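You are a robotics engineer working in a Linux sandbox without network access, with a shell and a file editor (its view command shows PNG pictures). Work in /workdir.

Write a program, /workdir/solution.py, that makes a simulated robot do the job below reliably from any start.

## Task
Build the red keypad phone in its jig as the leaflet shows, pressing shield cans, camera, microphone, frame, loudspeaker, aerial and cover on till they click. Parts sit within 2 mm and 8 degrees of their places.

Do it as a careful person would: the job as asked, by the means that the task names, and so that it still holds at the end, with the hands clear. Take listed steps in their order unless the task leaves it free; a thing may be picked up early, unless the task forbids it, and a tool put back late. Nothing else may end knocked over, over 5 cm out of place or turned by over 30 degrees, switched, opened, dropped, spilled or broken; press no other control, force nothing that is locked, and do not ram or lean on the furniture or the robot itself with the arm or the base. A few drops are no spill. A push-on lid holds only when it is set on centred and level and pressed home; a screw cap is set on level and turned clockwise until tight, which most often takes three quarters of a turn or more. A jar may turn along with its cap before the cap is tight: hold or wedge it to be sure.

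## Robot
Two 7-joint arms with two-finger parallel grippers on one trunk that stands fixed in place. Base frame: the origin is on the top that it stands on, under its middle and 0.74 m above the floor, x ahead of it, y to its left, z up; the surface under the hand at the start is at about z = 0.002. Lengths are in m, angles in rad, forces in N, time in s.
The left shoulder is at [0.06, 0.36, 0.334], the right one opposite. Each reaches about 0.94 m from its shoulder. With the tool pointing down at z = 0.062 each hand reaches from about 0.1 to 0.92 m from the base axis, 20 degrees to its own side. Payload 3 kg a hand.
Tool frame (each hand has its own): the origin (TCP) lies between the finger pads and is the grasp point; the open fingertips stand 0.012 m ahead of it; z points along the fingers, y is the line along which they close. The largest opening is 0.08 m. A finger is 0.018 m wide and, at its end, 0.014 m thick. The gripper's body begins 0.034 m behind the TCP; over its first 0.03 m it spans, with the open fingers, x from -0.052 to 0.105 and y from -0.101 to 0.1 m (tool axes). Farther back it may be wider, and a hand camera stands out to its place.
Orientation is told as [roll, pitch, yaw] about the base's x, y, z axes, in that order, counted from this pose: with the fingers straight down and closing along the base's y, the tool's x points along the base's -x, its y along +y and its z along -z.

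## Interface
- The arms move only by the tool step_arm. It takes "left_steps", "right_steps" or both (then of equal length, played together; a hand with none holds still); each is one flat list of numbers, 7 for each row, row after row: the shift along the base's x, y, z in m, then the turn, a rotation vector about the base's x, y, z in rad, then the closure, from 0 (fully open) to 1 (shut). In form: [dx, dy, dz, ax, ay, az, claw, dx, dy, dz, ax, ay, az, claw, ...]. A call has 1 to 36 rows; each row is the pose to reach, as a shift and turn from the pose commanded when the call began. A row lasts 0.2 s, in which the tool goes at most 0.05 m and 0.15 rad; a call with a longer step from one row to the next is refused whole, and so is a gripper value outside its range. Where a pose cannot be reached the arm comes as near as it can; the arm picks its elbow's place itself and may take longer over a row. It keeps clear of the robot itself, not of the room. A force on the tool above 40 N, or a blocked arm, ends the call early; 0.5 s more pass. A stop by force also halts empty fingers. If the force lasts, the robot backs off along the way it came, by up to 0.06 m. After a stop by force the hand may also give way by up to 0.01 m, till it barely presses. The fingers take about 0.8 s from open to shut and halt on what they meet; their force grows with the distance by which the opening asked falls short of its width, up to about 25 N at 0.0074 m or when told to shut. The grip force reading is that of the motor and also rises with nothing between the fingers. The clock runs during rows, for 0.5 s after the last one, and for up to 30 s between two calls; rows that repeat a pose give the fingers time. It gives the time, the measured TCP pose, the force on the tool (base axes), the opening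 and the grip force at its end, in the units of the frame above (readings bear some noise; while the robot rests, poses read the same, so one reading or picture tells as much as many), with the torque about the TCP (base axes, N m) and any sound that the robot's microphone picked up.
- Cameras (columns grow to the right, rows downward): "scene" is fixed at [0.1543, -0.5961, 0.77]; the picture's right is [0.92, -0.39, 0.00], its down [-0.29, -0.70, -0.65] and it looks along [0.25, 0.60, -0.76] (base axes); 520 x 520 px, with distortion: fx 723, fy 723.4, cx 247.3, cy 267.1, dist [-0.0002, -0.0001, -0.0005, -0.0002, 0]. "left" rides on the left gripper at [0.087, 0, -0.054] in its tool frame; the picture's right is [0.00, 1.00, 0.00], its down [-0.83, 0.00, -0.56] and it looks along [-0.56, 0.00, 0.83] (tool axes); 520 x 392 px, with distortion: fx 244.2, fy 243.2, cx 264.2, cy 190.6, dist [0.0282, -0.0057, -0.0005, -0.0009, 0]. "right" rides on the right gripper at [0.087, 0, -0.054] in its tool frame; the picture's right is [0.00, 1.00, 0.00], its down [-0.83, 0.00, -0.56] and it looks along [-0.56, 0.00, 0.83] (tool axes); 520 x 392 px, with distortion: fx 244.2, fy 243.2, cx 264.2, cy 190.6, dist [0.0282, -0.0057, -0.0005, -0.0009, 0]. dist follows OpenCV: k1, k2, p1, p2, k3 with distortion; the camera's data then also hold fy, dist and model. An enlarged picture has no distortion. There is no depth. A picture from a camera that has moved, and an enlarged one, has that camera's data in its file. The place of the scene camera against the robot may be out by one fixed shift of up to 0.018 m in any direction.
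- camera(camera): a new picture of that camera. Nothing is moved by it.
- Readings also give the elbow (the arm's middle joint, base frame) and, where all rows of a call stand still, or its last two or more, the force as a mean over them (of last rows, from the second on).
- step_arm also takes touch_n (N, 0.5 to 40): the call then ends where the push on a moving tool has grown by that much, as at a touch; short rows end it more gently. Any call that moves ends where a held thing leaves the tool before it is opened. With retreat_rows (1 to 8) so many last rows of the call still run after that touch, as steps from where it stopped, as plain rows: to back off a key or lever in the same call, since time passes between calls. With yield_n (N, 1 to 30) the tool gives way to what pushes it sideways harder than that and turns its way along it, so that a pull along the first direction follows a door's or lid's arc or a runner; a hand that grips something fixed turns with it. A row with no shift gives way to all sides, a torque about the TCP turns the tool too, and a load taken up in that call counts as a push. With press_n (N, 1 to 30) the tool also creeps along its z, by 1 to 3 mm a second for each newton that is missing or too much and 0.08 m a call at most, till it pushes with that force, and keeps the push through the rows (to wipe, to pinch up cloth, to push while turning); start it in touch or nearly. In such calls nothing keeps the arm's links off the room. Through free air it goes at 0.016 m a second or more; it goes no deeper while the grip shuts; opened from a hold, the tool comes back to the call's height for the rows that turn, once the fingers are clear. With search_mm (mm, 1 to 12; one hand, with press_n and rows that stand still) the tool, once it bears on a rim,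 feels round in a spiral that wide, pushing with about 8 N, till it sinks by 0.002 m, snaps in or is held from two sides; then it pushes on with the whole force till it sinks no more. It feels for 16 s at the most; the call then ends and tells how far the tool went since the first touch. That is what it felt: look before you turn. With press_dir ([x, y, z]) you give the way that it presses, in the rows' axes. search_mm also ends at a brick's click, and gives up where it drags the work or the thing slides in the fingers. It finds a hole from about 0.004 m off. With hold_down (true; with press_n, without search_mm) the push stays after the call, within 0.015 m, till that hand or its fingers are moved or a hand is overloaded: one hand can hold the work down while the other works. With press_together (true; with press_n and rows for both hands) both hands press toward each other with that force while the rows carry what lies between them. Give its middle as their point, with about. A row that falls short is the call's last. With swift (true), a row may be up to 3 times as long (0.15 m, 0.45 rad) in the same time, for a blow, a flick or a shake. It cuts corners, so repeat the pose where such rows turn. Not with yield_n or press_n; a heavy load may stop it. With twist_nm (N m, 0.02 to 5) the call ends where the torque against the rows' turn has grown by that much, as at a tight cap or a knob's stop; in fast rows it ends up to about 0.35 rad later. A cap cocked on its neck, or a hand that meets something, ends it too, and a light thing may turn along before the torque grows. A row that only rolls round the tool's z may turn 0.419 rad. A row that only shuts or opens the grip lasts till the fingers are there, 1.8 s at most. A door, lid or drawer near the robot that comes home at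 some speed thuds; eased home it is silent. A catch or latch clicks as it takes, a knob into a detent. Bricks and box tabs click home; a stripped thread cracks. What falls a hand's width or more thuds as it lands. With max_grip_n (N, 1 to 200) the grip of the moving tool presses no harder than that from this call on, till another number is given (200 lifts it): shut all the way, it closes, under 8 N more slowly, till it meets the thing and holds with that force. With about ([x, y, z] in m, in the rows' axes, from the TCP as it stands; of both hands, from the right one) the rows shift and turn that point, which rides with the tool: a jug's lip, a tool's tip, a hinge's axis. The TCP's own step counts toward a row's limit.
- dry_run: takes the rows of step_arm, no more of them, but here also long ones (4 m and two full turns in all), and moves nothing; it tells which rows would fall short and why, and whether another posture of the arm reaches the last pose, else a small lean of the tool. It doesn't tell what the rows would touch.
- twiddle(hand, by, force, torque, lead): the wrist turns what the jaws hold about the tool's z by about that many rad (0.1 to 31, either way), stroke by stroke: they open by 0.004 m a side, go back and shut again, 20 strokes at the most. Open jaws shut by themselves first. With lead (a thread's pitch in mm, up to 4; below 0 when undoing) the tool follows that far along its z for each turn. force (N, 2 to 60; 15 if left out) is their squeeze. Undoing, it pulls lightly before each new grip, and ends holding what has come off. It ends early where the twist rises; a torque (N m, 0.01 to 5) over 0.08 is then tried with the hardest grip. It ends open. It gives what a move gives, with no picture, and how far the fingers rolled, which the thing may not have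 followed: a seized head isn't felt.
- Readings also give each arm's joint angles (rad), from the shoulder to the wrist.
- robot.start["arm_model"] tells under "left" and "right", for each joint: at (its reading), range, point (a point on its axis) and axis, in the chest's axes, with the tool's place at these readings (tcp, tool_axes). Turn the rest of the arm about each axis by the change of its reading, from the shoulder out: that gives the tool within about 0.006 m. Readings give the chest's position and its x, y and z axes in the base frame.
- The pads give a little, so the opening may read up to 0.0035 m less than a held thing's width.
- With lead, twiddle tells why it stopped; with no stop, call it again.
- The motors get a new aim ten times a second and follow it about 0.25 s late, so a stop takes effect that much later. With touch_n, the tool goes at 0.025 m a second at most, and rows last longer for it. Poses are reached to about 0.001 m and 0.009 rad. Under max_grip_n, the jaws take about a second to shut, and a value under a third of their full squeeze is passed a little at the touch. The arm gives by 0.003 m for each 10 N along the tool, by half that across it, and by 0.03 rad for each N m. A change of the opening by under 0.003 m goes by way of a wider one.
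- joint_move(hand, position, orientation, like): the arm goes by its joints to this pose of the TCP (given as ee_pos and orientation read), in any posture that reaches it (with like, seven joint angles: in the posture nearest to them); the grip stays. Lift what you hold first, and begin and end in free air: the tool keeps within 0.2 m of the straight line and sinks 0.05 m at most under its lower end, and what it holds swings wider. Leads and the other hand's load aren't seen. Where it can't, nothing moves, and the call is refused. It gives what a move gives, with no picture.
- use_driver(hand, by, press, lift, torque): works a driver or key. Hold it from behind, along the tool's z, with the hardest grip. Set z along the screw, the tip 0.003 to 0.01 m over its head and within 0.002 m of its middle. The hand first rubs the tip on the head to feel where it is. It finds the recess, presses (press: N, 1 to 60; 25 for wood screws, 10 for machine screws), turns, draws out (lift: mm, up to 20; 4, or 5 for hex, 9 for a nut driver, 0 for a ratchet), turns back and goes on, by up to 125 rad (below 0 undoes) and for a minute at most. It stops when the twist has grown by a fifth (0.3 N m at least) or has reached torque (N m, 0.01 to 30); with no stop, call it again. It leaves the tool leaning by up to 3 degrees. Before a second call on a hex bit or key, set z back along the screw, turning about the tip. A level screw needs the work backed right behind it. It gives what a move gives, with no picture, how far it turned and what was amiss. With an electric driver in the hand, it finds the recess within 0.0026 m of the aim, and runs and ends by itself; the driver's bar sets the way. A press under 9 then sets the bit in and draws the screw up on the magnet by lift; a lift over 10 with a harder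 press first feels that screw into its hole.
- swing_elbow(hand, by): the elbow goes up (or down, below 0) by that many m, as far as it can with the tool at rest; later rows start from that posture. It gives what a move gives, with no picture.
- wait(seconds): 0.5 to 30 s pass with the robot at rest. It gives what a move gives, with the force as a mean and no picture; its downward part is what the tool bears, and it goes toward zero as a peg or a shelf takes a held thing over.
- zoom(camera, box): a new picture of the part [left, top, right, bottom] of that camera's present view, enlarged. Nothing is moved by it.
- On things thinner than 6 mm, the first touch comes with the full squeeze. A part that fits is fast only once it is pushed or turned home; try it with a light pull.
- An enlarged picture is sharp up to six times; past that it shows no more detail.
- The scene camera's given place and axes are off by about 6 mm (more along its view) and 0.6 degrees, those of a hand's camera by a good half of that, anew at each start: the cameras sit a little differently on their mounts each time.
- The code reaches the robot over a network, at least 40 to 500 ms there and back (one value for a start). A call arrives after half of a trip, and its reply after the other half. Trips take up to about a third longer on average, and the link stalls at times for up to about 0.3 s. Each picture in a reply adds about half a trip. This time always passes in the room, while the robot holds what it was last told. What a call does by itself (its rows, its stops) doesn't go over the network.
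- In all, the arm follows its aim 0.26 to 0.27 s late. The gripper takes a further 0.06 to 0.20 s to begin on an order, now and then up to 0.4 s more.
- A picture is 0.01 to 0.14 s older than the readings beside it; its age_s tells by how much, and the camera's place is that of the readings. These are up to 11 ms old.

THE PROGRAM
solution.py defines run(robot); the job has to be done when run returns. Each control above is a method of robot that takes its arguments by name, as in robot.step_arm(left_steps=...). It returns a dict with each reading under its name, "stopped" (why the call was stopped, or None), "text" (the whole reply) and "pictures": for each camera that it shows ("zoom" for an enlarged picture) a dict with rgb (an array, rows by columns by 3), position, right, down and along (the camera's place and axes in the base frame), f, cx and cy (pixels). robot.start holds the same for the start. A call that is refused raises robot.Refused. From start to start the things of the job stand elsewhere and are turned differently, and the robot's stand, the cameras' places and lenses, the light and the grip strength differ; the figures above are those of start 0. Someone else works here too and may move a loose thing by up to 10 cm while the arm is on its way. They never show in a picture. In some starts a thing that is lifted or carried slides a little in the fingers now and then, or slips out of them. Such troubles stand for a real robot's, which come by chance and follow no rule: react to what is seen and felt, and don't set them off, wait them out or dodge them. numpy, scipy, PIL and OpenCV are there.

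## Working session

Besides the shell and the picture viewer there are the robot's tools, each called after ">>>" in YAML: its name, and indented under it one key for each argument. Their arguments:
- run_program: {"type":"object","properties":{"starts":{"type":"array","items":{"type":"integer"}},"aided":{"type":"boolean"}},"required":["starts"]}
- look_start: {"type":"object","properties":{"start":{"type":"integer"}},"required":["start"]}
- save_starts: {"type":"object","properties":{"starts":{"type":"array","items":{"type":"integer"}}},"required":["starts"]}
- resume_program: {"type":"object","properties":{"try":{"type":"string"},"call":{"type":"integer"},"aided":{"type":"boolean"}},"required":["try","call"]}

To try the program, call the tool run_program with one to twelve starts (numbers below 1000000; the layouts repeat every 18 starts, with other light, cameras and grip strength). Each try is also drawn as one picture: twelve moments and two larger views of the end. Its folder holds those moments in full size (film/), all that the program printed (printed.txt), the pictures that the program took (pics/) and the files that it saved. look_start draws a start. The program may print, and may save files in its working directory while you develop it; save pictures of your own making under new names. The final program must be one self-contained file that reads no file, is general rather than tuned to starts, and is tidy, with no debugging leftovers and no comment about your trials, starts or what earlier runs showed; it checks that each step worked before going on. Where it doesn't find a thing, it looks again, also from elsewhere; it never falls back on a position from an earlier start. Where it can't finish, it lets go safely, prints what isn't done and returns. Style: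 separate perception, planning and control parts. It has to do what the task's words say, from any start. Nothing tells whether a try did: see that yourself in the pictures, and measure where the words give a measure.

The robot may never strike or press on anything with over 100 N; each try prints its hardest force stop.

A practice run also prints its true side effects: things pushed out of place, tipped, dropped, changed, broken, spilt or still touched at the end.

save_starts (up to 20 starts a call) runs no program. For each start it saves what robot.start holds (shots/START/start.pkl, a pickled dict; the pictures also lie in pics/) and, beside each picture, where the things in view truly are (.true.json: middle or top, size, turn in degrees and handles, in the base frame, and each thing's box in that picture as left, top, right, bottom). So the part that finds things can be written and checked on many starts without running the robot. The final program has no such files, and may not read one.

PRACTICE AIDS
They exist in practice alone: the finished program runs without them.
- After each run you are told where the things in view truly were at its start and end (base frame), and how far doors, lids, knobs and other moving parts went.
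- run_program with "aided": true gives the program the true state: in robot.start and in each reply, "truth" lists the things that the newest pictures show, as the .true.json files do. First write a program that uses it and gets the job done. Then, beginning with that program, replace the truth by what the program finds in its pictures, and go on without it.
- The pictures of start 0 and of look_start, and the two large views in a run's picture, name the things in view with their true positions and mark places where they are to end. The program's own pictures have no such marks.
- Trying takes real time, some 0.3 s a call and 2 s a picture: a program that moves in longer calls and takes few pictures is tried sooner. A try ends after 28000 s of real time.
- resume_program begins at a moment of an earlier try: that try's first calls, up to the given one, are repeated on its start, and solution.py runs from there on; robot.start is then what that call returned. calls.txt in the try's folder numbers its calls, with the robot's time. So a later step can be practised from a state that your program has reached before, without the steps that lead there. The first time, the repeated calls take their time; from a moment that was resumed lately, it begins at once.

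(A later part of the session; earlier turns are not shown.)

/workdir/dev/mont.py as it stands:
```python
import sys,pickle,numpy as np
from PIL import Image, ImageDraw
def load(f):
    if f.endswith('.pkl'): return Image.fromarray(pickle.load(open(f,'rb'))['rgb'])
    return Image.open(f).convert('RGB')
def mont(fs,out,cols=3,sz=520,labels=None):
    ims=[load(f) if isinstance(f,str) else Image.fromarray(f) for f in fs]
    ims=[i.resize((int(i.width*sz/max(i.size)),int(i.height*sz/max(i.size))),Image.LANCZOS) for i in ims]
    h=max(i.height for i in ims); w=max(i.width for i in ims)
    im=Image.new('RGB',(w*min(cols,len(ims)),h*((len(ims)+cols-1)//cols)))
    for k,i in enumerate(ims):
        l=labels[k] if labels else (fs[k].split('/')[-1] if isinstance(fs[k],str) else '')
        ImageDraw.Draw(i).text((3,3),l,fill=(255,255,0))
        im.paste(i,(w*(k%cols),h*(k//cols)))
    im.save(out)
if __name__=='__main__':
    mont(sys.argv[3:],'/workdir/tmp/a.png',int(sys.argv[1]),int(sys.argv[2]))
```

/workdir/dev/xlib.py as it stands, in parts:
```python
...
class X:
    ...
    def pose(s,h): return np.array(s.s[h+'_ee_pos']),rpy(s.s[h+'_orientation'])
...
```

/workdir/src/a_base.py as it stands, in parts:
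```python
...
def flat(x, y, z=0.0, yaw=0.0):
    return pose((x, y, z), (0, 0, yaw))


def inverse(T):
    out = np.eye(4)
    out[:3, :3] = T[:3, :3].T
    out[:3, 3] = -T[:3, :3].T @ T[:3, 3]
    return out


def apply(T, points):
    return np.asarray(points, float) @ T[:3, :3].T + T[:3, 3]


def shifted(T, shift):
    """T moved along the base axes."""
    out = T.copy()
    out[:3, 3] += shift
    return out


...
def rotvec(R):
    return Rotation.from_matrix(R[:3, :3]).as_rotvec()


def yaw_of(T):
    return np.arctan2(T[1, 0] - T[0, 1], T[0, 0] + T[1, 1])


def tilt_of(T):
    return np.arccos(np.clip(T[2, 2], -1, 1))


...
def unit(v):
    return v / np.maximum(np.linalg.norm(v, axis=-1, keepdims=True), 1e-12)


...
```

View /workdir/tmp/a.png

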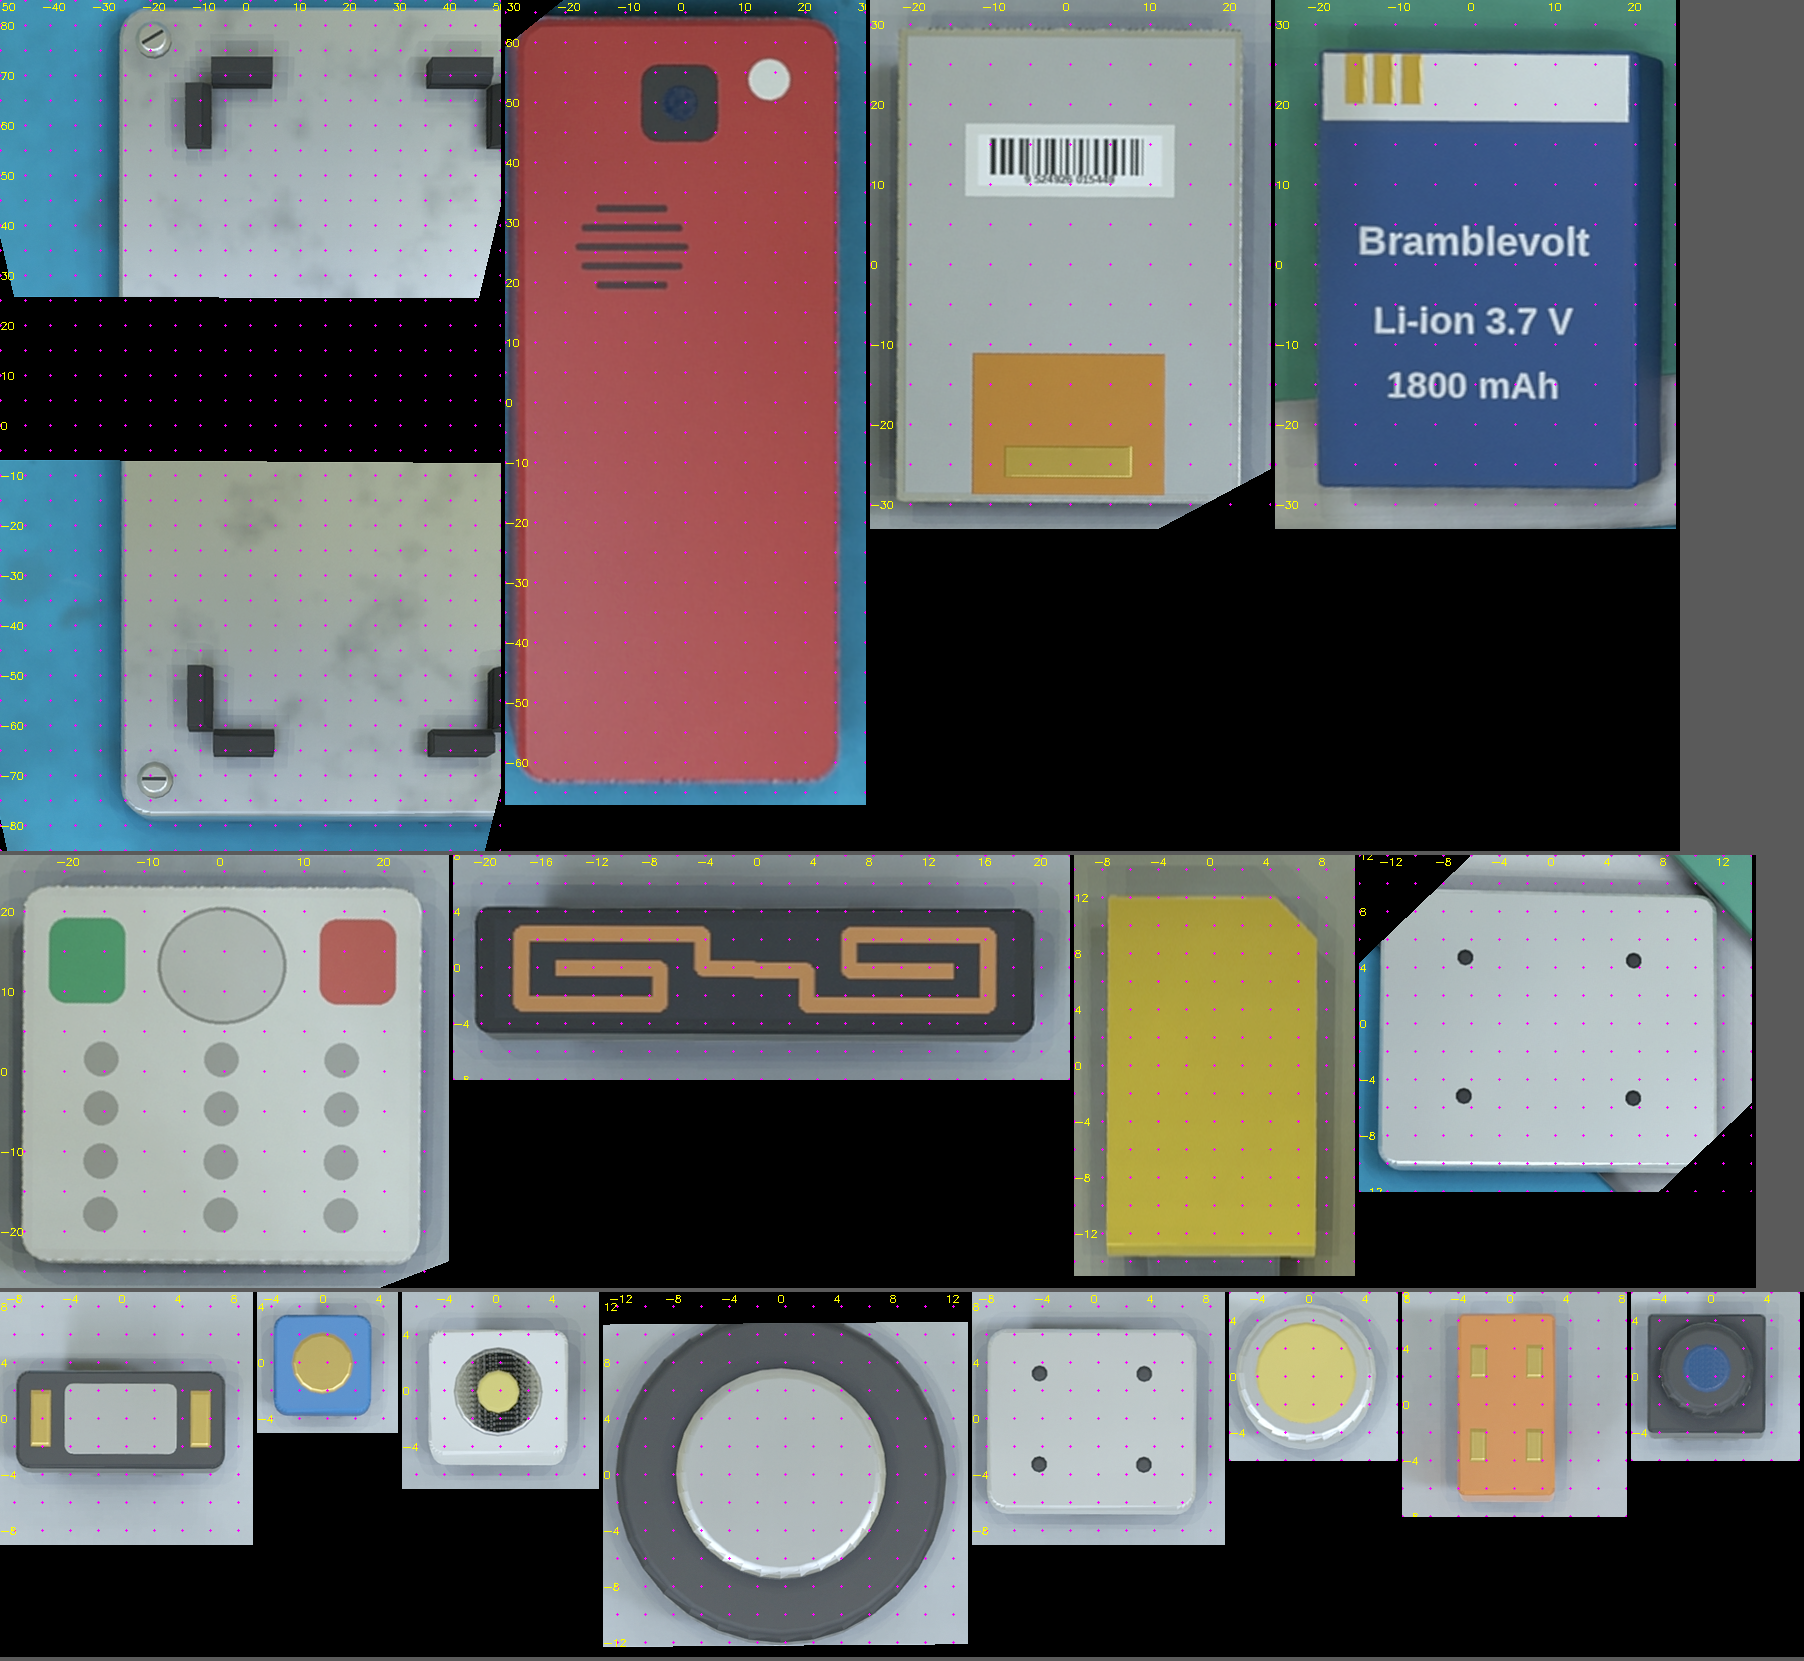

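```bash
cd /workdir && cat > src/b_models.py <<'E'
# ======================================================================================
# Part models: flat patches stacked from the bottom up, as seen from above.
# A part's origin is the middle of its underside, and its +y points to the phone's top.
# ======================================================================================


def box(x, y, width, length, radius=0.0):
    """Counter-clockwise outline of a rectangle with rounded corners."""
    outline = []
    for quarter, (sx, sy) in enumerate([(1, 1), (-1, 1), (-1, -1), (1, -1)]):
        for angle in (quarter + np.linspace(0, 1, 7 if radius else 1)) * np.pi / 2:
            outline.append([x + sx * (width / 2 - radius) + radius * np.cos(angle),
                            y + sy * (length / 2 - radius) + radius * np.sin(angle)])
    return np.array(outline)


def disc(x, y, diameter):
    angles = np.linspace(0, 2 * np.pi, 32, endpoint=False)
    return np.c_[x + diameter / 2 * np.cos(angles), y + diameter / 2 * np.sin(angles)]


@dataclass
class Patch:
    outline: np.ndarray
    z: float
    colour: tuple = None  # None: an opening
    foot: float = None  # the patch tops a block that reaches down to here
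    lip: float = None  # height of a recess's edge


def pocket(outer, inner, top, floor, rim_colour, floor_colour):
    """A rim with a chamfered lead-in round a recess."""
    return [Patch(outer, top, rim_colour), Patch(inner, floor, floor_colour, lip=top - 1)]


def log_colour(rgb):
    return np.log(np.asarray(rgb, np.float32) + 20)


class Model:
    """The shape and look of a thing: a height map, sample points on its edges and on its faces."""

    CELL = 0.2

    def __init__(self, patches, symmetry=1):
        self.patches, self.symmetry = patches, symmetry
        corners = np.vstack([p.outline for p in patches])
        self.size = np.r_[np.ptp(corners, axis=0), max(p.z for p in patches)]
        self.radius = np.linalg.norm(corners, axis=1).max()
        self.corner = corners.min(0) - 2
        self.labels = np.full(np.ceil((self.size[1::-1] + 4) / self.CELL).astype(int), -1, np.int32)
        for i, patch in enumerate(patches):
            cells = np.round((patch.outline - self.corner) / self.CELL * 16).astype(np.int32)
            cv2.fillPoly(self.labels, [cells], i, shift=4)
        self.known = np.array([p.colour is not None for p in patches] + [False])
        self.heights = np.where(self.known, [p.z for p in patches] + [0], -np.inf)
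        self.colours = log_colour([p.colour or (0, 0, 0) for p in patches] + [(0, 0, 0)])
        self.points, self.normals, self.contrasts, self.owners = self._edge_samples()
        self.face_points, self.face_owners = self._face_samples()

    def label_at(self, xy):
        cells = np.round((xy[..., :2] - self.corner) / self.CELL).astype(int)
        cells = np.clip(cells, 0, np.array(self.labels.shape[::-1]) - 1)
        return self.labels[cells[..., 1], cells[..., 0]]

    def height_at(self, xy):
        return self.heights[self.label_at(xy)]

    def _edge_samples(self):
        samples = []
        for i, patch in enumerate(self.patches):
            ring = np.vstack([patch.outline, patch.outline[:1]])
            along = np.r_[0, np.cumsum(np.linalg.norm(np.diff(ring, axis=0), axis=1))]
            count = int(max(12, along[-1] / np.clip(self.radius / 14, 0.5, 2.5)))
            at = (np.arange(count) + 0.5) * along[-1] / count
            side = np.searchsorted(along, at) - 1
            tangent = unit(ring[side + 1] - ring[side])
            xy = ring[side] + tangent * (at - along[side])[:, None]
            normal = np.c_[tangent[:, 1], -tangent[:, 0]]
            inner, outer = self.label_at(xy - 0.35 * normal), self.label_at(xy + 0.35 * normal)
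            contrast = self.colours[i] - self.colours[outer]
            signed = self.known[i] & self.known[outer] & (np.linalg.norm(contrast, axis=1) > 0.4)
            contrast = unit(contrast) * signed[:, None]
            keep = (inner == i) & (outer < i)
            for z in [patch.lip or patch.z] + ([] if patch.foot is None else [patch.foot]):
                rows = np.c_[xy, np.full(count, z), normal, np.zeros(count), contrast, np.full(count, i)]
                samples.append(rows[keep])
        samples = np.vstack(samples)
        return samples[:, :3], samples[:, 3:6], samples[:, 6:9], samples[:, 9].astype(int)

    def _face_samples(self):
        step = self.radius / 22
        xy = np.mgrid[-self.radius:self.radius:step, -self.radius:self.radius:step].reshape(2, -1).T
        labels = self.label_at(xy)
        keep = self.known[labels]
        for shift in ((1, 0), (0, 1), (-1, 0), (0, -1)):
            keep &= self.label_at(xy + np.array(shift) * max(0.4, step / 3)) == labels
        return np.c_[xy, self.heights[labels]][keep], labels[keep]

    def hides(self, points, eye):
        """Whether the thing stands between the points and the eye; all in its own frame."""
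        rays = eye - points
        rises = np.array([0.5, 1.0, 1.7, 2.6, 3.8, 5.5, 8.0])[:, None, None]
        probes = points + rays / np.maximum(rays[:, 2:], 1.0) * rises
        return np.any(self.height_at(probes) > probes[..., 2] + 0.3, axis=0)


RED, BLACK, GOLD, STEEL = (160, 50, 50), (45, 48, 52), (190, 155, 60), (165, 175, 175)
GREEN, WHITE, CHIP = (45, 120, 95), (190, 200, 200), (50, 52, 55)


def jig_model():
    patches = [Patch(box(0, 0, 92, 162, 6), 10, (150, 158, 150))]
    for sx, sy in itertools.product((-1, 1), repeat=2):
        patches += [Patch(box(sx * 30.0, sy * 58.1, 4.6, 12.2), 13.5, BLACK, foot=10),
                    Patch(box(sx * 21.4, sy * 66.8, 12.2, 4.6), 13.5, BLACK, foot=10)]
    return Model(patches, symmetry=2)


def shell_model():
    return Model(
        [Patch(box(0, 0, 54, 128, 4.5), 7.5, RED, foot=0.3), Patch(box(0, 0, 50.8, 124.8, 3), 1.2, RED, lip=6.5)]
        + pocket(box(0, 16.8, 47.6, 63.6, 2.5), box(0, 16.8, 43.8, 59.8, 0.8), 4.8, 1.2, RED, RED)
        + pocket(box(0, 54, 18.2, 10.2, 2.5), box(0, 54, 15.6, 7.6, 1.3), 4.8, 1.2, RED, RED)
        + [Patch(box(0, 18.3, 37.6, 50.6, 0.8), 1.3, (52, 60, 58)), Patch(box(0, 54, 9.6, 1.5, 0.7), 1.3, BLACK),
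           Patch(box(0, -39, 42.6, 40.8), 0.8)])


def earpiece_model():
    return Model([Patch(box(0, 0, 15, 7, 1), 2.6, BLACK, foot=0), Patch(box(0, 0, 8, 5, 0.6), 2.8, STEEL),
                  Patch(box(-5.7, 0, 1.4, 4), 2.9, GOLD), Patch(box(5.7, 0, 1.4, 4), 2.9, GOLD)], symmetry=2)


def display_model():
    return Model([Patch(box(0, 0, 43, 59, 0.8), 2.4, (145, 158, 158), foot=0),
                  Patch(box(0, 13.2, 26, 9), 2.5, WHITE), Patch(box(0, -19.8, 24, 17.5), 2.6, (180, 115, 50)),
                  Patch(box(0, -24.4, 16, 3.8), 3.1, (160, 145, 60))])


def keypad_model():
    domes = [Patch(disc(x, y, 4.4), 4.6, (125, 135, 132)) for x in (-15, 0, 15) for y in (1.7, -4.5, -11, -17.7)]
    return Model([Patch(box(0, 0, 49.6, 47, 3), 4.5, (178, 190, 185), foot=3.2),
                  Patch(box(-17, 14, 9.5, 10.7, 2.5), 4.6, (60, 135, 85)),
                  Patch(box(17, 14, 9.5, 10.7, 2.5), 4.6, (180, 75, 75))] + domes)


def board_model():
    chips = [(-9, 29.4, 17.7, 13.5, 2.4), (13.5, 29.4, 8.3, 6, 2.4), (-12, 6.5, 9, 9, 2), (3, 7.4, 6, 7, 2),
             (-16, -43.7, 6, 6, 2)]
    contacts = [Patch(box(x, y, 1.3, 4.2), 3.5, GOLD) for x in (-2.6, 0, 2.6) for y in (-18.2, -24.8)]
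    return Model(
        [Patch(box(0, 0, 50, 124, 3), 1.0, GREEN, foot=0)]
        + pocket(box(0, 50.5, 11.3, 11.3, 1.8), box(0, 50.5, 8.8, 8.8, 0.6), 3.5, 1.0, STEEL, GREEN)
        + pocket(box(14, -53, 9.8, 9.8, 2.2), box(14, -53, 7.6, 7.6, 1.2), 2.9, 1.0, STEEL, GREEN)
        + [Patch(box(-9, 29.4, 22.2, 17.8, 1), 2.4, STEEL), Patch(box(-9, 29.4, 20.8, 16.4, 0.4), 1, GREEN, lip=2.8),
           Patch(box(13.5, 29.4, 13.1, 10.4, 1), 2.4, STEEL), Patch(box(13.5, 29.4, 11.7, 9, 0.4), 1, GREEN, lip=2.8)]
        + [Patch(box(x, y, w, h), z, CHIP) for x, y, w, h, z in chips]
        + [Patch(box(15, 4.5, 4, 6), 2, STEEL), Patch(box(-6.5, -54.6, 8, 6), 2.3, STEEL),
           Patch(box(0, -21.5, 17, 27, 0.5), 3.3, STEEL), Patch(box(0, -21.5, 11, 12.5), 3.4, CHIP)] + contacts)


def can_model(width, length, height):
    holes = [Patch(disc(sx * width / 4, sy * length / 4, 1.2), height, BLACK) for sx in (-1, 1) for sy in (-1, 1)]
    return Model([Patch(box(0, 0, width, length, 1.2), height - 0.1, STEEL, foot=0)] + holes, symmetry=2)


def microphone_model():
    return Model([Patch(box(0, 0, 7, 7, 0.9), 2.1, (50, 105, 185), foot=0), Patch(disc(0, 0, 4.2), 2.3, GOLD)],
                 symmetry=4)


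def camera_model():
    return Model([Patch(box(0, 0, 8.4, 8.4, 0.4), 3.6, BLACK, foot=0), Patch(disc(0, 0, 6.4), 5.6, BLACK),
                  Patch(disc(0, 0, 3.2), 5.7, (35, 65, 115))], symmetry=4)


def frame_model():
    rims = [(box(-14.5, 52.3, 10, 16, 2), box(-14.5, 52.3, 7.8, 13.8, 1), 6.5),
            (box(16, 53.7, 13, 12, 2), box(16, 53.7, 10.8, 9.8, 1), 6.5),
            (disc(-7.5, 26, 27), disc(-7.5, 26, 24.8), 6.5), (disc(15.5, 20, 13), disc(15.5, 20, 10.8), 6),
            (box(0, -19.2, 44, 59, 2.5), box(0, -19.2, 41, 56, 1), 6.5),
            (box(0, -54.8, 43, 12, 2), box(0, -54.8, 40.8, 9.8, 1), 6)]
    return Model(
        [Patch(box(0, 0, 50, 124, 3), 7, BLACK, foot=0.3), Patch(box(0, 0, 47.6, 121.6, 2), 3.8, BLACK, lip=7)]
        + [patch for outer, inner, top in rims for patch in pocket(outer, inner, top, 3.8, BLACK, BLACK)]
        + [Patch(box(0, 50, 12, 12), 3.6), Patch(box(0, -22, 16, 26.3), 3.6),
           Patch(np.array([(8.1, -12.6), (12.1, -9.1), (8.1, -9.1)]), 3.9, WHITE)]
        + [Patch(box(x, 6.7, 2, 3.8), 4.2, GOLD) for x in (-15, -11.5, -8)])


def aerial_model():
    bars = [(-10.4, 2.5, 14), (-12, -2.5, 11), (-10.4, 0, 8), (-2, 0, 4.8)]
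    posts = [(-16.8, 0, 6), (-7, -1.25, 3.5), (-3.9, 1.25, 3.5)]
    trace = [box(s * x, s * y, w, 1.1) for x, y, w in bars for s in (-1, 1)]
    trace += [box(s * x, s * y, 1.1, h) for x, y, h in posts for s in (-1, 1)]
    return Model([Patch(box(0, 0, 40, 9, 1), 4, BLACK, foot=0)] + [Patch(t, 4.1, (175, 120, 75)) for t in trace],
                 symmetry=2)


def motor_model():
    return Model([Patch(disc(0, 0, 10), 2.8, STEEL, foot=0), Patch(disc(0, 0, 7.2), 3.1, (190, 175, 75))], symmetry=0)


def loudspeaker_model():
    return Model([Patch(disc(0, 0, 24), 4, BLACK, foot=0), Patch(disc(0, 0, 15), 5.5, STEEL)], symmetry=0)


def sim_model():
    outline = np.array([(7.5, -12.5), (7.5, 9.5), (4.5, 12.5), (-7.5, 12.5), (-7.5, -12.5)])
    return Model([Patch(outline, 0.8, (190, 175, 50), foot=0)])


def torch_model():
    return Model([Patch(box(0, 0, 10, 9, 1), 5.6, WHITE, foot=0), Patch(disc(0, 0, 3), 5.8, (195, 190, 90))],
                 symmetry=2)


def jack_model():
    pads = [Patch(box(x, y, 1.1, 2.2), 5.1, (185, 160, 70)) for x in (-2, 2) for y in (-3, 3)]
    return Model([Patch(box(0, 0, 7, 13, 0.5), 5, (205, 115, 55), foot=0)] + pads, symmetry=2)


def battery_model():
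    contacts = [Patch(box(x, 23.6, 2.3, 6), 6.6, GOLD) for x in (-15, -11.5, -8)]
    return Model([Patch(box(0, 0, 40, 55, 0.8), 6.5, (40, 70, 125), foot=0),
                  Patch(box(0, 22.5, 38, 8.3), 6.55, (175, 185, 195))] + contacts)


def cover_model():
    slots = [Patch(box(-7.8, 26.3 + 3.2 * k, w, 1.3, 0.6), 12, BLACK) for k, w in
             ((-2, 12), (-1, 17), (0, 19), (1, 17), (2, 12))]
    return Model([Patch(box(0, 0, 54, 128, 4.5), 11.4, RED, foot=0), Patch(box(0, 50.2, 13, 13, 3), 12, BLACK),
                  Patch(disc(15, 54.2, 7), 12, WHITE)] + slots)


E
cat > src/c_see.py <<'E'
# ======================================================================================
# Perception: hand cameras
# ======================================================================================

PICTURE = np.array([520, 392])
NOMINAL_FOCAL = 244.0
NOMINAL_MOUNT = np.array([[0, -0.8271, -0.5621, 86.5], [1, 0, 0, 0], [0, -0.5621, 0.8271, -53.7], [0, 0, 0, 1]])


class Eye:
    """A hand camera: how it sits on its tool, and how its reported place differs from the tool's readings."""

    def __init__(self):
        self.mount = NOMINAL_MOUNT.copy()
        self.focal_gain = 1.0
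        self.differences = []

    def tool_pose(self, picture, reading):
        """The tool's pose from the camera's reported place, which is steadier than the reading."""
        camera = np.eye(4)
        axes = np.array([picture["right"], picture["down"], picture["along"]]).T
        camera[:3, :3], camera[:3, 3] = Rotation.from_matrix(axes).as_matrix(), 1000 * np.array(picture["position"])
        expected = reading @ NOMINAL_MOUNT
        self.differences.append(np.r_[camera[:3, 3] - expected[:3, 3], rotvec(camera @ inverse(expected))])
        bias = np.mean(self.differences, axis=0)
        camera[:3, :3] = pose(turn=-bias[3:])[:3, :3] @ camera[:3, :3]
        return shifted(camera, -bias[:3]) @ inverse(NOMINAL_MOUNT)


class View:
    """One enlarged picture, with the pose of the tool and the opening of the fingers at the time."""

    def __init__(self, picture, eye, tool, opening):
        self.image = log_colour(picture["rgb"])
        self.focal, self.centre = picture["f"], np.array([picture["cx"], picture["cy"]])
        self.eye, self.tool, self.opening = eye, tool, opening

    @property
    def camera(self):
        return self.tool @ self.eye.mount

    def project(self, points):
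        local = apply(inverse(self.camera), points)
        return local[..., :2] / np.maximum(local[..., 2:], 1.0) * self.focal * self.eye.focal_gain + self.centre

    def pixel_size(self, point):
        return np.linalg.norm(point - self.camera[:3, 3]) / self.focal

    def sees(self, points, margin=3):
        """Whether the points lie in the picture, and not behind a finger."""
        pixels = self.project(points)
        inside = np.all((pixels > margin) & (pixels < PICTURE - 1 - margin), axis=-1)
        start = self.eye.mount[:3, 3]
        rays = apply(inverse(self.tool), points) - start
        half = self.opening / 2
        for side, (width, thickness, z0, z1) in itertools.product((-1, 1), [(9.5, 15, -12, 12.3), (14, 32, -45, -8)]):
            corners = np.array([[-width, side * (half + 0.6), z0], [width, side * (half + thickness), z1]])
            crossings = (corners.reshape(2, *[1] * (rays.ndim - 1), 3) - start) / (rays + 1e-9)
            enter, leave = crossings.min(0).max(-1), crossings.max(0).min(-1)
            inside &= (enter > leave) | (enter > 0.995)
        return inside

    def sample(self, pixels, blur=0.0):
        image = cv2.GaussianBlur(self.image, (0, 0), blur) if blur > 0.6 else self.image
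        return cv2.remap(image, pixels.astype(np.float32), None, cv2.INTER_LINEAR, borderMode=cv2.BORDER_REPLICATE)


# ======================================================================================
# Perception: fitting a model's edges to pictures
# ======================================================================================

LEVEL = np.array([50, 50, 1e-3, 1e-6, 1e-6, 1.0])  # how far a fit may go: shift along and turn about x, y, z
UPRIGHT = np.array([50, 50, 50, 1e-6, 1e-6, 1.0])
FREE = np.array([50, 50, 50, 1.0, 1.0, 1.0])


class Trace:
    """The strength of the picture's edges along short lines across a model's visible edges."""

    HALF = 14
    FAINT = 0.025

    def __init__(self, model, T, view, reach, cover=()):
        eye = view.camera[:3, 3]
        points = apply(T, model.points)
        seen = view.sees(points) & ~model.hides(model.points, apply(inverse(T), eye))
        for other, place in cover:
            seen &= ~other.hides(apply(inverse(place), points), apply(inverse(place), eye))
        self.view, self.index, points = view, np.flatnonzero(seen), points[seen]
        self.pixels = view.project(points)
        outward = model.normals[seen] @ T[:3, :3].T
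        along = unit(view.project(points + 0.1 * np.cross(T[:3, 2], outward)) - self.pixels)
        self.across = along[:, ::-1] * [1, -1]
        self.across *= np.sign(np.sum(self.across * (view.project(points + 0.1 * outward) - self.pixels), 1))[:, None]
        self.pixel_size = view.pixel_size(T[:3, 3])
        self.step = max(0.7, reach / self.pixel_size / (self.HALF - 3))
        self.offsets = np.arange(-self.HALF, self.HALF + 1) * self.step
        local = apply(inverse(view.camera), points)
        slope = np.c_[self.across * view.focal, -np.sum(self.across * (self.pixels - view.centre), 1)] / local[:, 2:]
        slope = slope @ view.camera[:3, :3].T
        self.jacobian = np.c_[slope, np.cross(points - T[:3, 3], slope)]
        self.strength = np.zeros((len(points), len(self.offsets)))
        if len(points):
            lines = self.pixels[:, None] + self.across[:, None] * self.offsets[:, None]
            sideways = np.array([-1.5, 0, 1.5])[:, None, None, None] * self.step * along[:, None]
            taps = view.sample((lines + sideways).reshape(-1, len(self.offsets), 2), 0.5 * self.step)
            gradient = gaussian_filter1d(taps.reshape(3, *lines.shape[:2], 3).mean(0), 1.0, axis=1, order=1)
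            contrast = model.contrasts[seen][:, None]
            signed = np.maximum(-np.sum(gradient * contrast, -1), 0)
            self.strength = np.where(contrast.any(-1), signed, np.linalg.norm(gradient, axis=-1))

    def peaks(self):
        """Per line, 0 to 1 at each local peak of the edge strength, and 0 elsewhere."""
        s = self.strength
        peak = (s >= np.roll(s, 1, 1)) & (s > np.roll(s, -1, 1))
        peak[:, [0, -1]] = False
        return peak * s**2 / (s**2 + self.FAINT**2) * np.sqrt(s / (s.max(1, keepdims=True, initial=0) + 1e-9))

    def nearest(self, window):
        """Per line, the offset in pixels and the weight of the best edge within about the window."""
        spread = max(window / self.pixel_size, 1.5)
        merit = self.peaks() * np.exp(-0.5 * (self.offsets / spread) ** 2)
        rows, best = np.arange(len(merit)), np.clip(merit.argmax(1), 1, 2 * self.HALF - 1)
        before, here, after = (self.strength[rows, best + k] for k in (-1, 0, 1))
        between_steps = np.clip((before - after) / (2 * (before - 2 * here + after) - 1e-9), -0.5, 0.5)
        return self.offsets[best] + between_steps * self.step, merit[rows, best]


def moved(T, change):
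    """T shifted and turned about its own origin, in base axes."""
    out = pose(turn=change[3:]) @ T
    out[:3, 3] = T[:3, 3] + change[:3]
    return out


def sweep(model, T, views, reach, cover=()):
    """The best pose on a grid of shifts and turns within the thing's own plane."""
    steps = np.linspace(-reach, reach, 11)
    turns = steps * min(1 / model.radius, 0.2 / reach) if model.symmetry else [0.0]
    grid = np.array(list(itertools.product(steps, steps, turns)))
    changes = np.c_[grid[:, :2] @ T[:3, :2].T, grid[:, 2:] * T[:3, 2]]
    score = -1e-3 * np.linalg.norm(grid, axis=1)
    for view in views:
        trace = Trace(model, T, view, 1.3 * reach, cover)
        merit = gaussian_filter1d(trace.peaks(), 1.2, axis=1, mode="constant")
        cells = np.round(changes @ trace.jacobian.T / trace.step).astype(int) + trace.HALF
        score += merit[np.arange(len(merit)), np.clip(cells, 0, 2 * trace.HALF)].sum(1)
    return moved(T, changes[score.argmax()])


@dataclass
class Fit:
    pose: np.ndarray
    support: float  # share of the visible edges that the pictures show
    likeness: float  # share of the visible faces that have their colour
    visible: float  # share of the edges in view

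    @property
    def score(self):
        return self.support * self.likeness


def fit(model, T, views, reach=3.0, freedom=LEVEL, cover=()):
    """Refines a pose that is out by up to about reach."""
    while reach > 0.7:
        T = sweep(model, T, views, reach, cover)
        reach /= 3
    start, freedom = T, freedom * [1, 1, 1, 1, 1, 1 if model.symmetry else 1e-6]
    for window in (0.7, 0.5, 0.35, 0.25):
        rows, targets, weights = [], [], []
        for view in views:
            trace = Trace(model, T, view, 2.5 * window, cover)
            offsets, merit = trace.nearest(window)
            noise = max(0.25, 0.8 * trace.pixel_size) / trace.pixel_size
            rows.append(trace.jacobian / noise), targets.append(offsets / noise), weights.append(merit)
        rows, targets, weights = np.vstack(rows), np.concatenate(targets), np.concatenate(weights)
        gone = np.r_[T[:3, 3] - start[:3, 3], rotvec(T @ inverse(start))]
        change = np.zeros(6)
        for _ in range(4):
            w = weights / (1 + (targets - rows @ change) ** 2) / 4
            change = np.linalg.solve(rows.T * w @ rows + np.diag(freedom**-2), rows.T * w @ targets - gone / freedom**2)
        T = moved(T, change)
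    visible = len(weights) / len(model.points) / len(views)
    return Fit(T, float(weights.mean()) if len(weights) else 0.0, likeness(model, T, views, cover), visible)


def colour_distance(seen, expected):
    """Squared distance between log colours, in which brightness counts for little."""
    difference = seen - expected
    brightness = difference.mean(-1)
    tint = difference - brightness[..., None]
    return np.sum(tint**2, -1) / 0.25**2 + brightness**2 / 0.6**2


def likeness(model, T, views, cover=()):
    matches = []
    points = apply(T, model.face_points)
    for view in views:
        eye = view.camera[:3, 3]
        seen = view.sees(points) & ~model.hides(model.face_points, apply(inverse(T), eye))
        for other, place in cover:
            seen &= ~other.hides(apply(inverse(place), points), apply(inverse(place), eye))
        if seen.any():
            colours = view.sample(view.project(points[seen])[None], 1.0)[0]
            matches.append(1 / (1 + colour_distance(colours, model.colours[model.face_owners[seen]]) ** 2 / 4))
    return float(np.concatenate(matches).mean()) if matches else 0.0


E
cat > dev/lib.py <<'E'
import glob,pickle,sys,time
for f in sorted(glob.glob('/workdir/src/[a-e]_*.py')): exec(compile(open(f).read(),f,'exec'))
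from PIL import Image
sys.path.insert(0,'/workdir/dev')
from mont import mont
np.set_printoptions(suppress=True,linewidth=170,precision=2)
D=np.radians
def eye0():
    e=Eye(); e.mount=NOMINAL_MOUNT@pose((.78,.56,-4.66),np.array([-1.54,-3.38,2.88])/1000); return e
def loadview(f,eye,bias=(-1.04,-.63,-.15,1.08e-3,.69e-3,-.21e-3)):
    p=pickle.load(open(f,'rb')); C=np.eye(4); C[:3,:3]=Rotation.from_matrix(np.array([p['right'],p['down'],p['along']]).T).as_matrix(); C[:3,3]=np.array(p['position'])*1000
    b=np.array(bias); C[:3,:3]=pose(turn=-b[3:])[:3,:3]@C[:3,:3]; C[:3,3]-=b[:3]
    v=View(p,eye,C@inverse(NOMINAL_MOUNT),1000*p.get('width',.08)); v.name=f.split('/')[-1]; return v
def rgb(v,g=1): return (255*(np.clip(np.exp(v.image)-20,0,255)/255)**(1/g)).astype('u1')
def overlay(v,items,g=1,cover=()):
    im=rgb(v,g).copy()
    for m,T in items:
        t=Trace(m,T,v,.6,cover); o,w=t.nearest(.25)
        for u,wi in zip(t.pixels,w): cv2.circle(im,(int(u[0]*16),int(u[1]*16)),18,(0,255,0) if wi>.4 else (255,0,255),-1,cv2.LINE_AA,4)
    return im
def desc(T): return '%.2f %.2f %.2f yaw %.1f tilt %.1f'%(*T[:3,3],np.degrees(yaw_of(T)),np.degrees(tilt_of(T)))
E
cat > dev/m0.py <<'E'
import sys; sys.path.insert(0,'dev')
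from lib import *
e=eye0()
G={'jig':(jig_model,(315.3,20,2),-90,'010','jig_*'),'shell':(shell_model,(536,316,2),-115,'006','shell_*'),'board':(board_model,(300,315,13),-112,'006','board_*'),'display':(display_model,(267,240,13),-118,'006','display_*'),'keypad':(keypad_model,(234,167,13),-111,'006','keypad_*'),'frame':(frame_model,(440,156,2),-2,'006','frame_[012]*'),'cover':(cover_model,(447,-96,2),-39,'010','cover_*'),
'earpiece':(earpiece_model,(330,-62,13),-91),'microphone':(microphone_model,(284,-57,13),-91),'torch':(torch_model,(236,-58,13),-91),'aerial':(aerial_model,(235,-120,13),-91),'speaker':(loudspeaker_model,(283,-103,13),-91),'scan':(lambda:can_model(15,13,2.6),(328,-156,11),-91),'motor':(motor_model,(282,-153,13),-91),'sim':(sim_model,(233,-184,13),-91),'jack':(jack_model,(281,-197,13),-91),'camera':(camera_model,(327,-198,13),-91),'lcan':(lambda:can_model(24,20,2.6),(353,-278,1),-134),'battery':(battery_model,(421,-309,2),176)}
def get(n):
    g=G[n]; run,pat=g[3:] if len(g)>3 else ('010',n+'_*')
    return g[0](),flat(*g[1],D(g[2])),[loadview(f,e) for f in sorted(glob.glob(f'runs/{run}_start0/{pat}.pkl'))]
if __name__=='__main__':
    ims=[]
    for n in sys.argv[1:] or G:
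        m,T,vs=get(n); t=time.time(); f=fit(m,T,vs,2,FREE if n in('lcan','battery') else UPRIGHT)
        print('%-11s'%n,desc(f.pose),'sup %.2f like %.2f vis %.2f n=%d t=%.2f'%(f.support,f.likeness,f.visible,len(m.points),time.time()-t))
        ims+=[overlay(v,[(m,f.pose)]) for v in (vs if sys.argv[1:] else vs[1:2])]
    mont(ims,'tmp/a.png',4,480)
E
python dev/m0.py
```

```text
jig         315.07 19.81 1.83 yaw -89.9 tilt 0.0 sup 0.67 like 0.99 vis 0.33 n=407 t=0.10
shell       536.52 315.88 2.14 yaw -115.1 tilt 0.0 sup 0.76 like 0.87 vis 0.43 n=770 t=0.24
board       300.16 315.00 13.03 yaw -112.3 tilt 0.0 sup 0.75 like 0.85 vis 0.47 n=644 t=0.23
display     266.87 240.05 13.26 yaw -118.3 tilt 0.0 sup 0.87 like 0.99 vis 0.70 n=238 t=0.04
keypad      234.06 167.21 13.30 yaw -111.3 tilt 0.0 sup 0.83 like 1.00 vis 0.80 n=332 t=0.04
frame       440.34 155.57 1.60 yaw -2.3 tilt 0.0 sup 0.59 like 0.97 vis 0.42 n=865 t=0.18
cover       446.46 -96.22 1.14 yaw -38.9 tilt 0.0 sup 0.81 like 0.94 vis 0.59 n=381 t=0.09
earpiece    330.14 -61.81 13.44 yaw -91.1 tilt 0.0 sup 0.87 like 0.98 vis 0.74 n=227 t=0.04
microphone  284.03 -56.85 13.46 yaw -91.4 tilt 0.0 sup 0.86 like 0.96 vis 0.68 n=130 t=0.03
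torch       236.10 -58.01 12.82 yaw -91.2 tilt 0.0 sup 0.77 like 0.90 vis 0.65 n=162 t=0.03
aerial      234.86 -119.81 13.26 yaw -91.2 tilt 0.0 sup 0.75 like 0.96 vis 0.81 n=287 t=0.04
speaker     283.17 -102.90 13.05 yaw -91.0 tilt 0.0 sup 0.77 like 0.98 vis 0.72 n=228 t=0.04
scan        328.06 -155.83 11.37 yaw -91.2 tilt 0.0 sup 0.83 like 0.99 vis 0.69 n=208 t=0.04
motor       282.19 -153.05 13.15 yaw -91.0 tilt 0.0 sup 0.72 like 0.98 vis 0.75 n=169 t=0.03
sim         233.69 -183.80 12.90 yaw -91.1 tilt 0.0 sup 0.73 like 0.98 vis 0.93 n=150 t=0.03
jack        281.25 -196.70 13.09 yaw -90.8 tilt 0.0 sup 0.73 like 0.98 vis 0.69 n=200 t=0.03
camera      327.47 -197.63 13.15 yaw -90.5 tilt 0.0 sup 0.69 like 0.92 vis 0.70 n=190 t=0.03
lcan        353.15 -277.44 1.58 yaw -134.2 tilt 5.6 sup 0.79 like 0.98 vis 0.73 n=206 t=0.04
battery     421.27 -308.83 2.37 yaw 175.8 tilt 0.6 sup 0.77 like 0.92 vis 0.74 n=227 t=0.02
```

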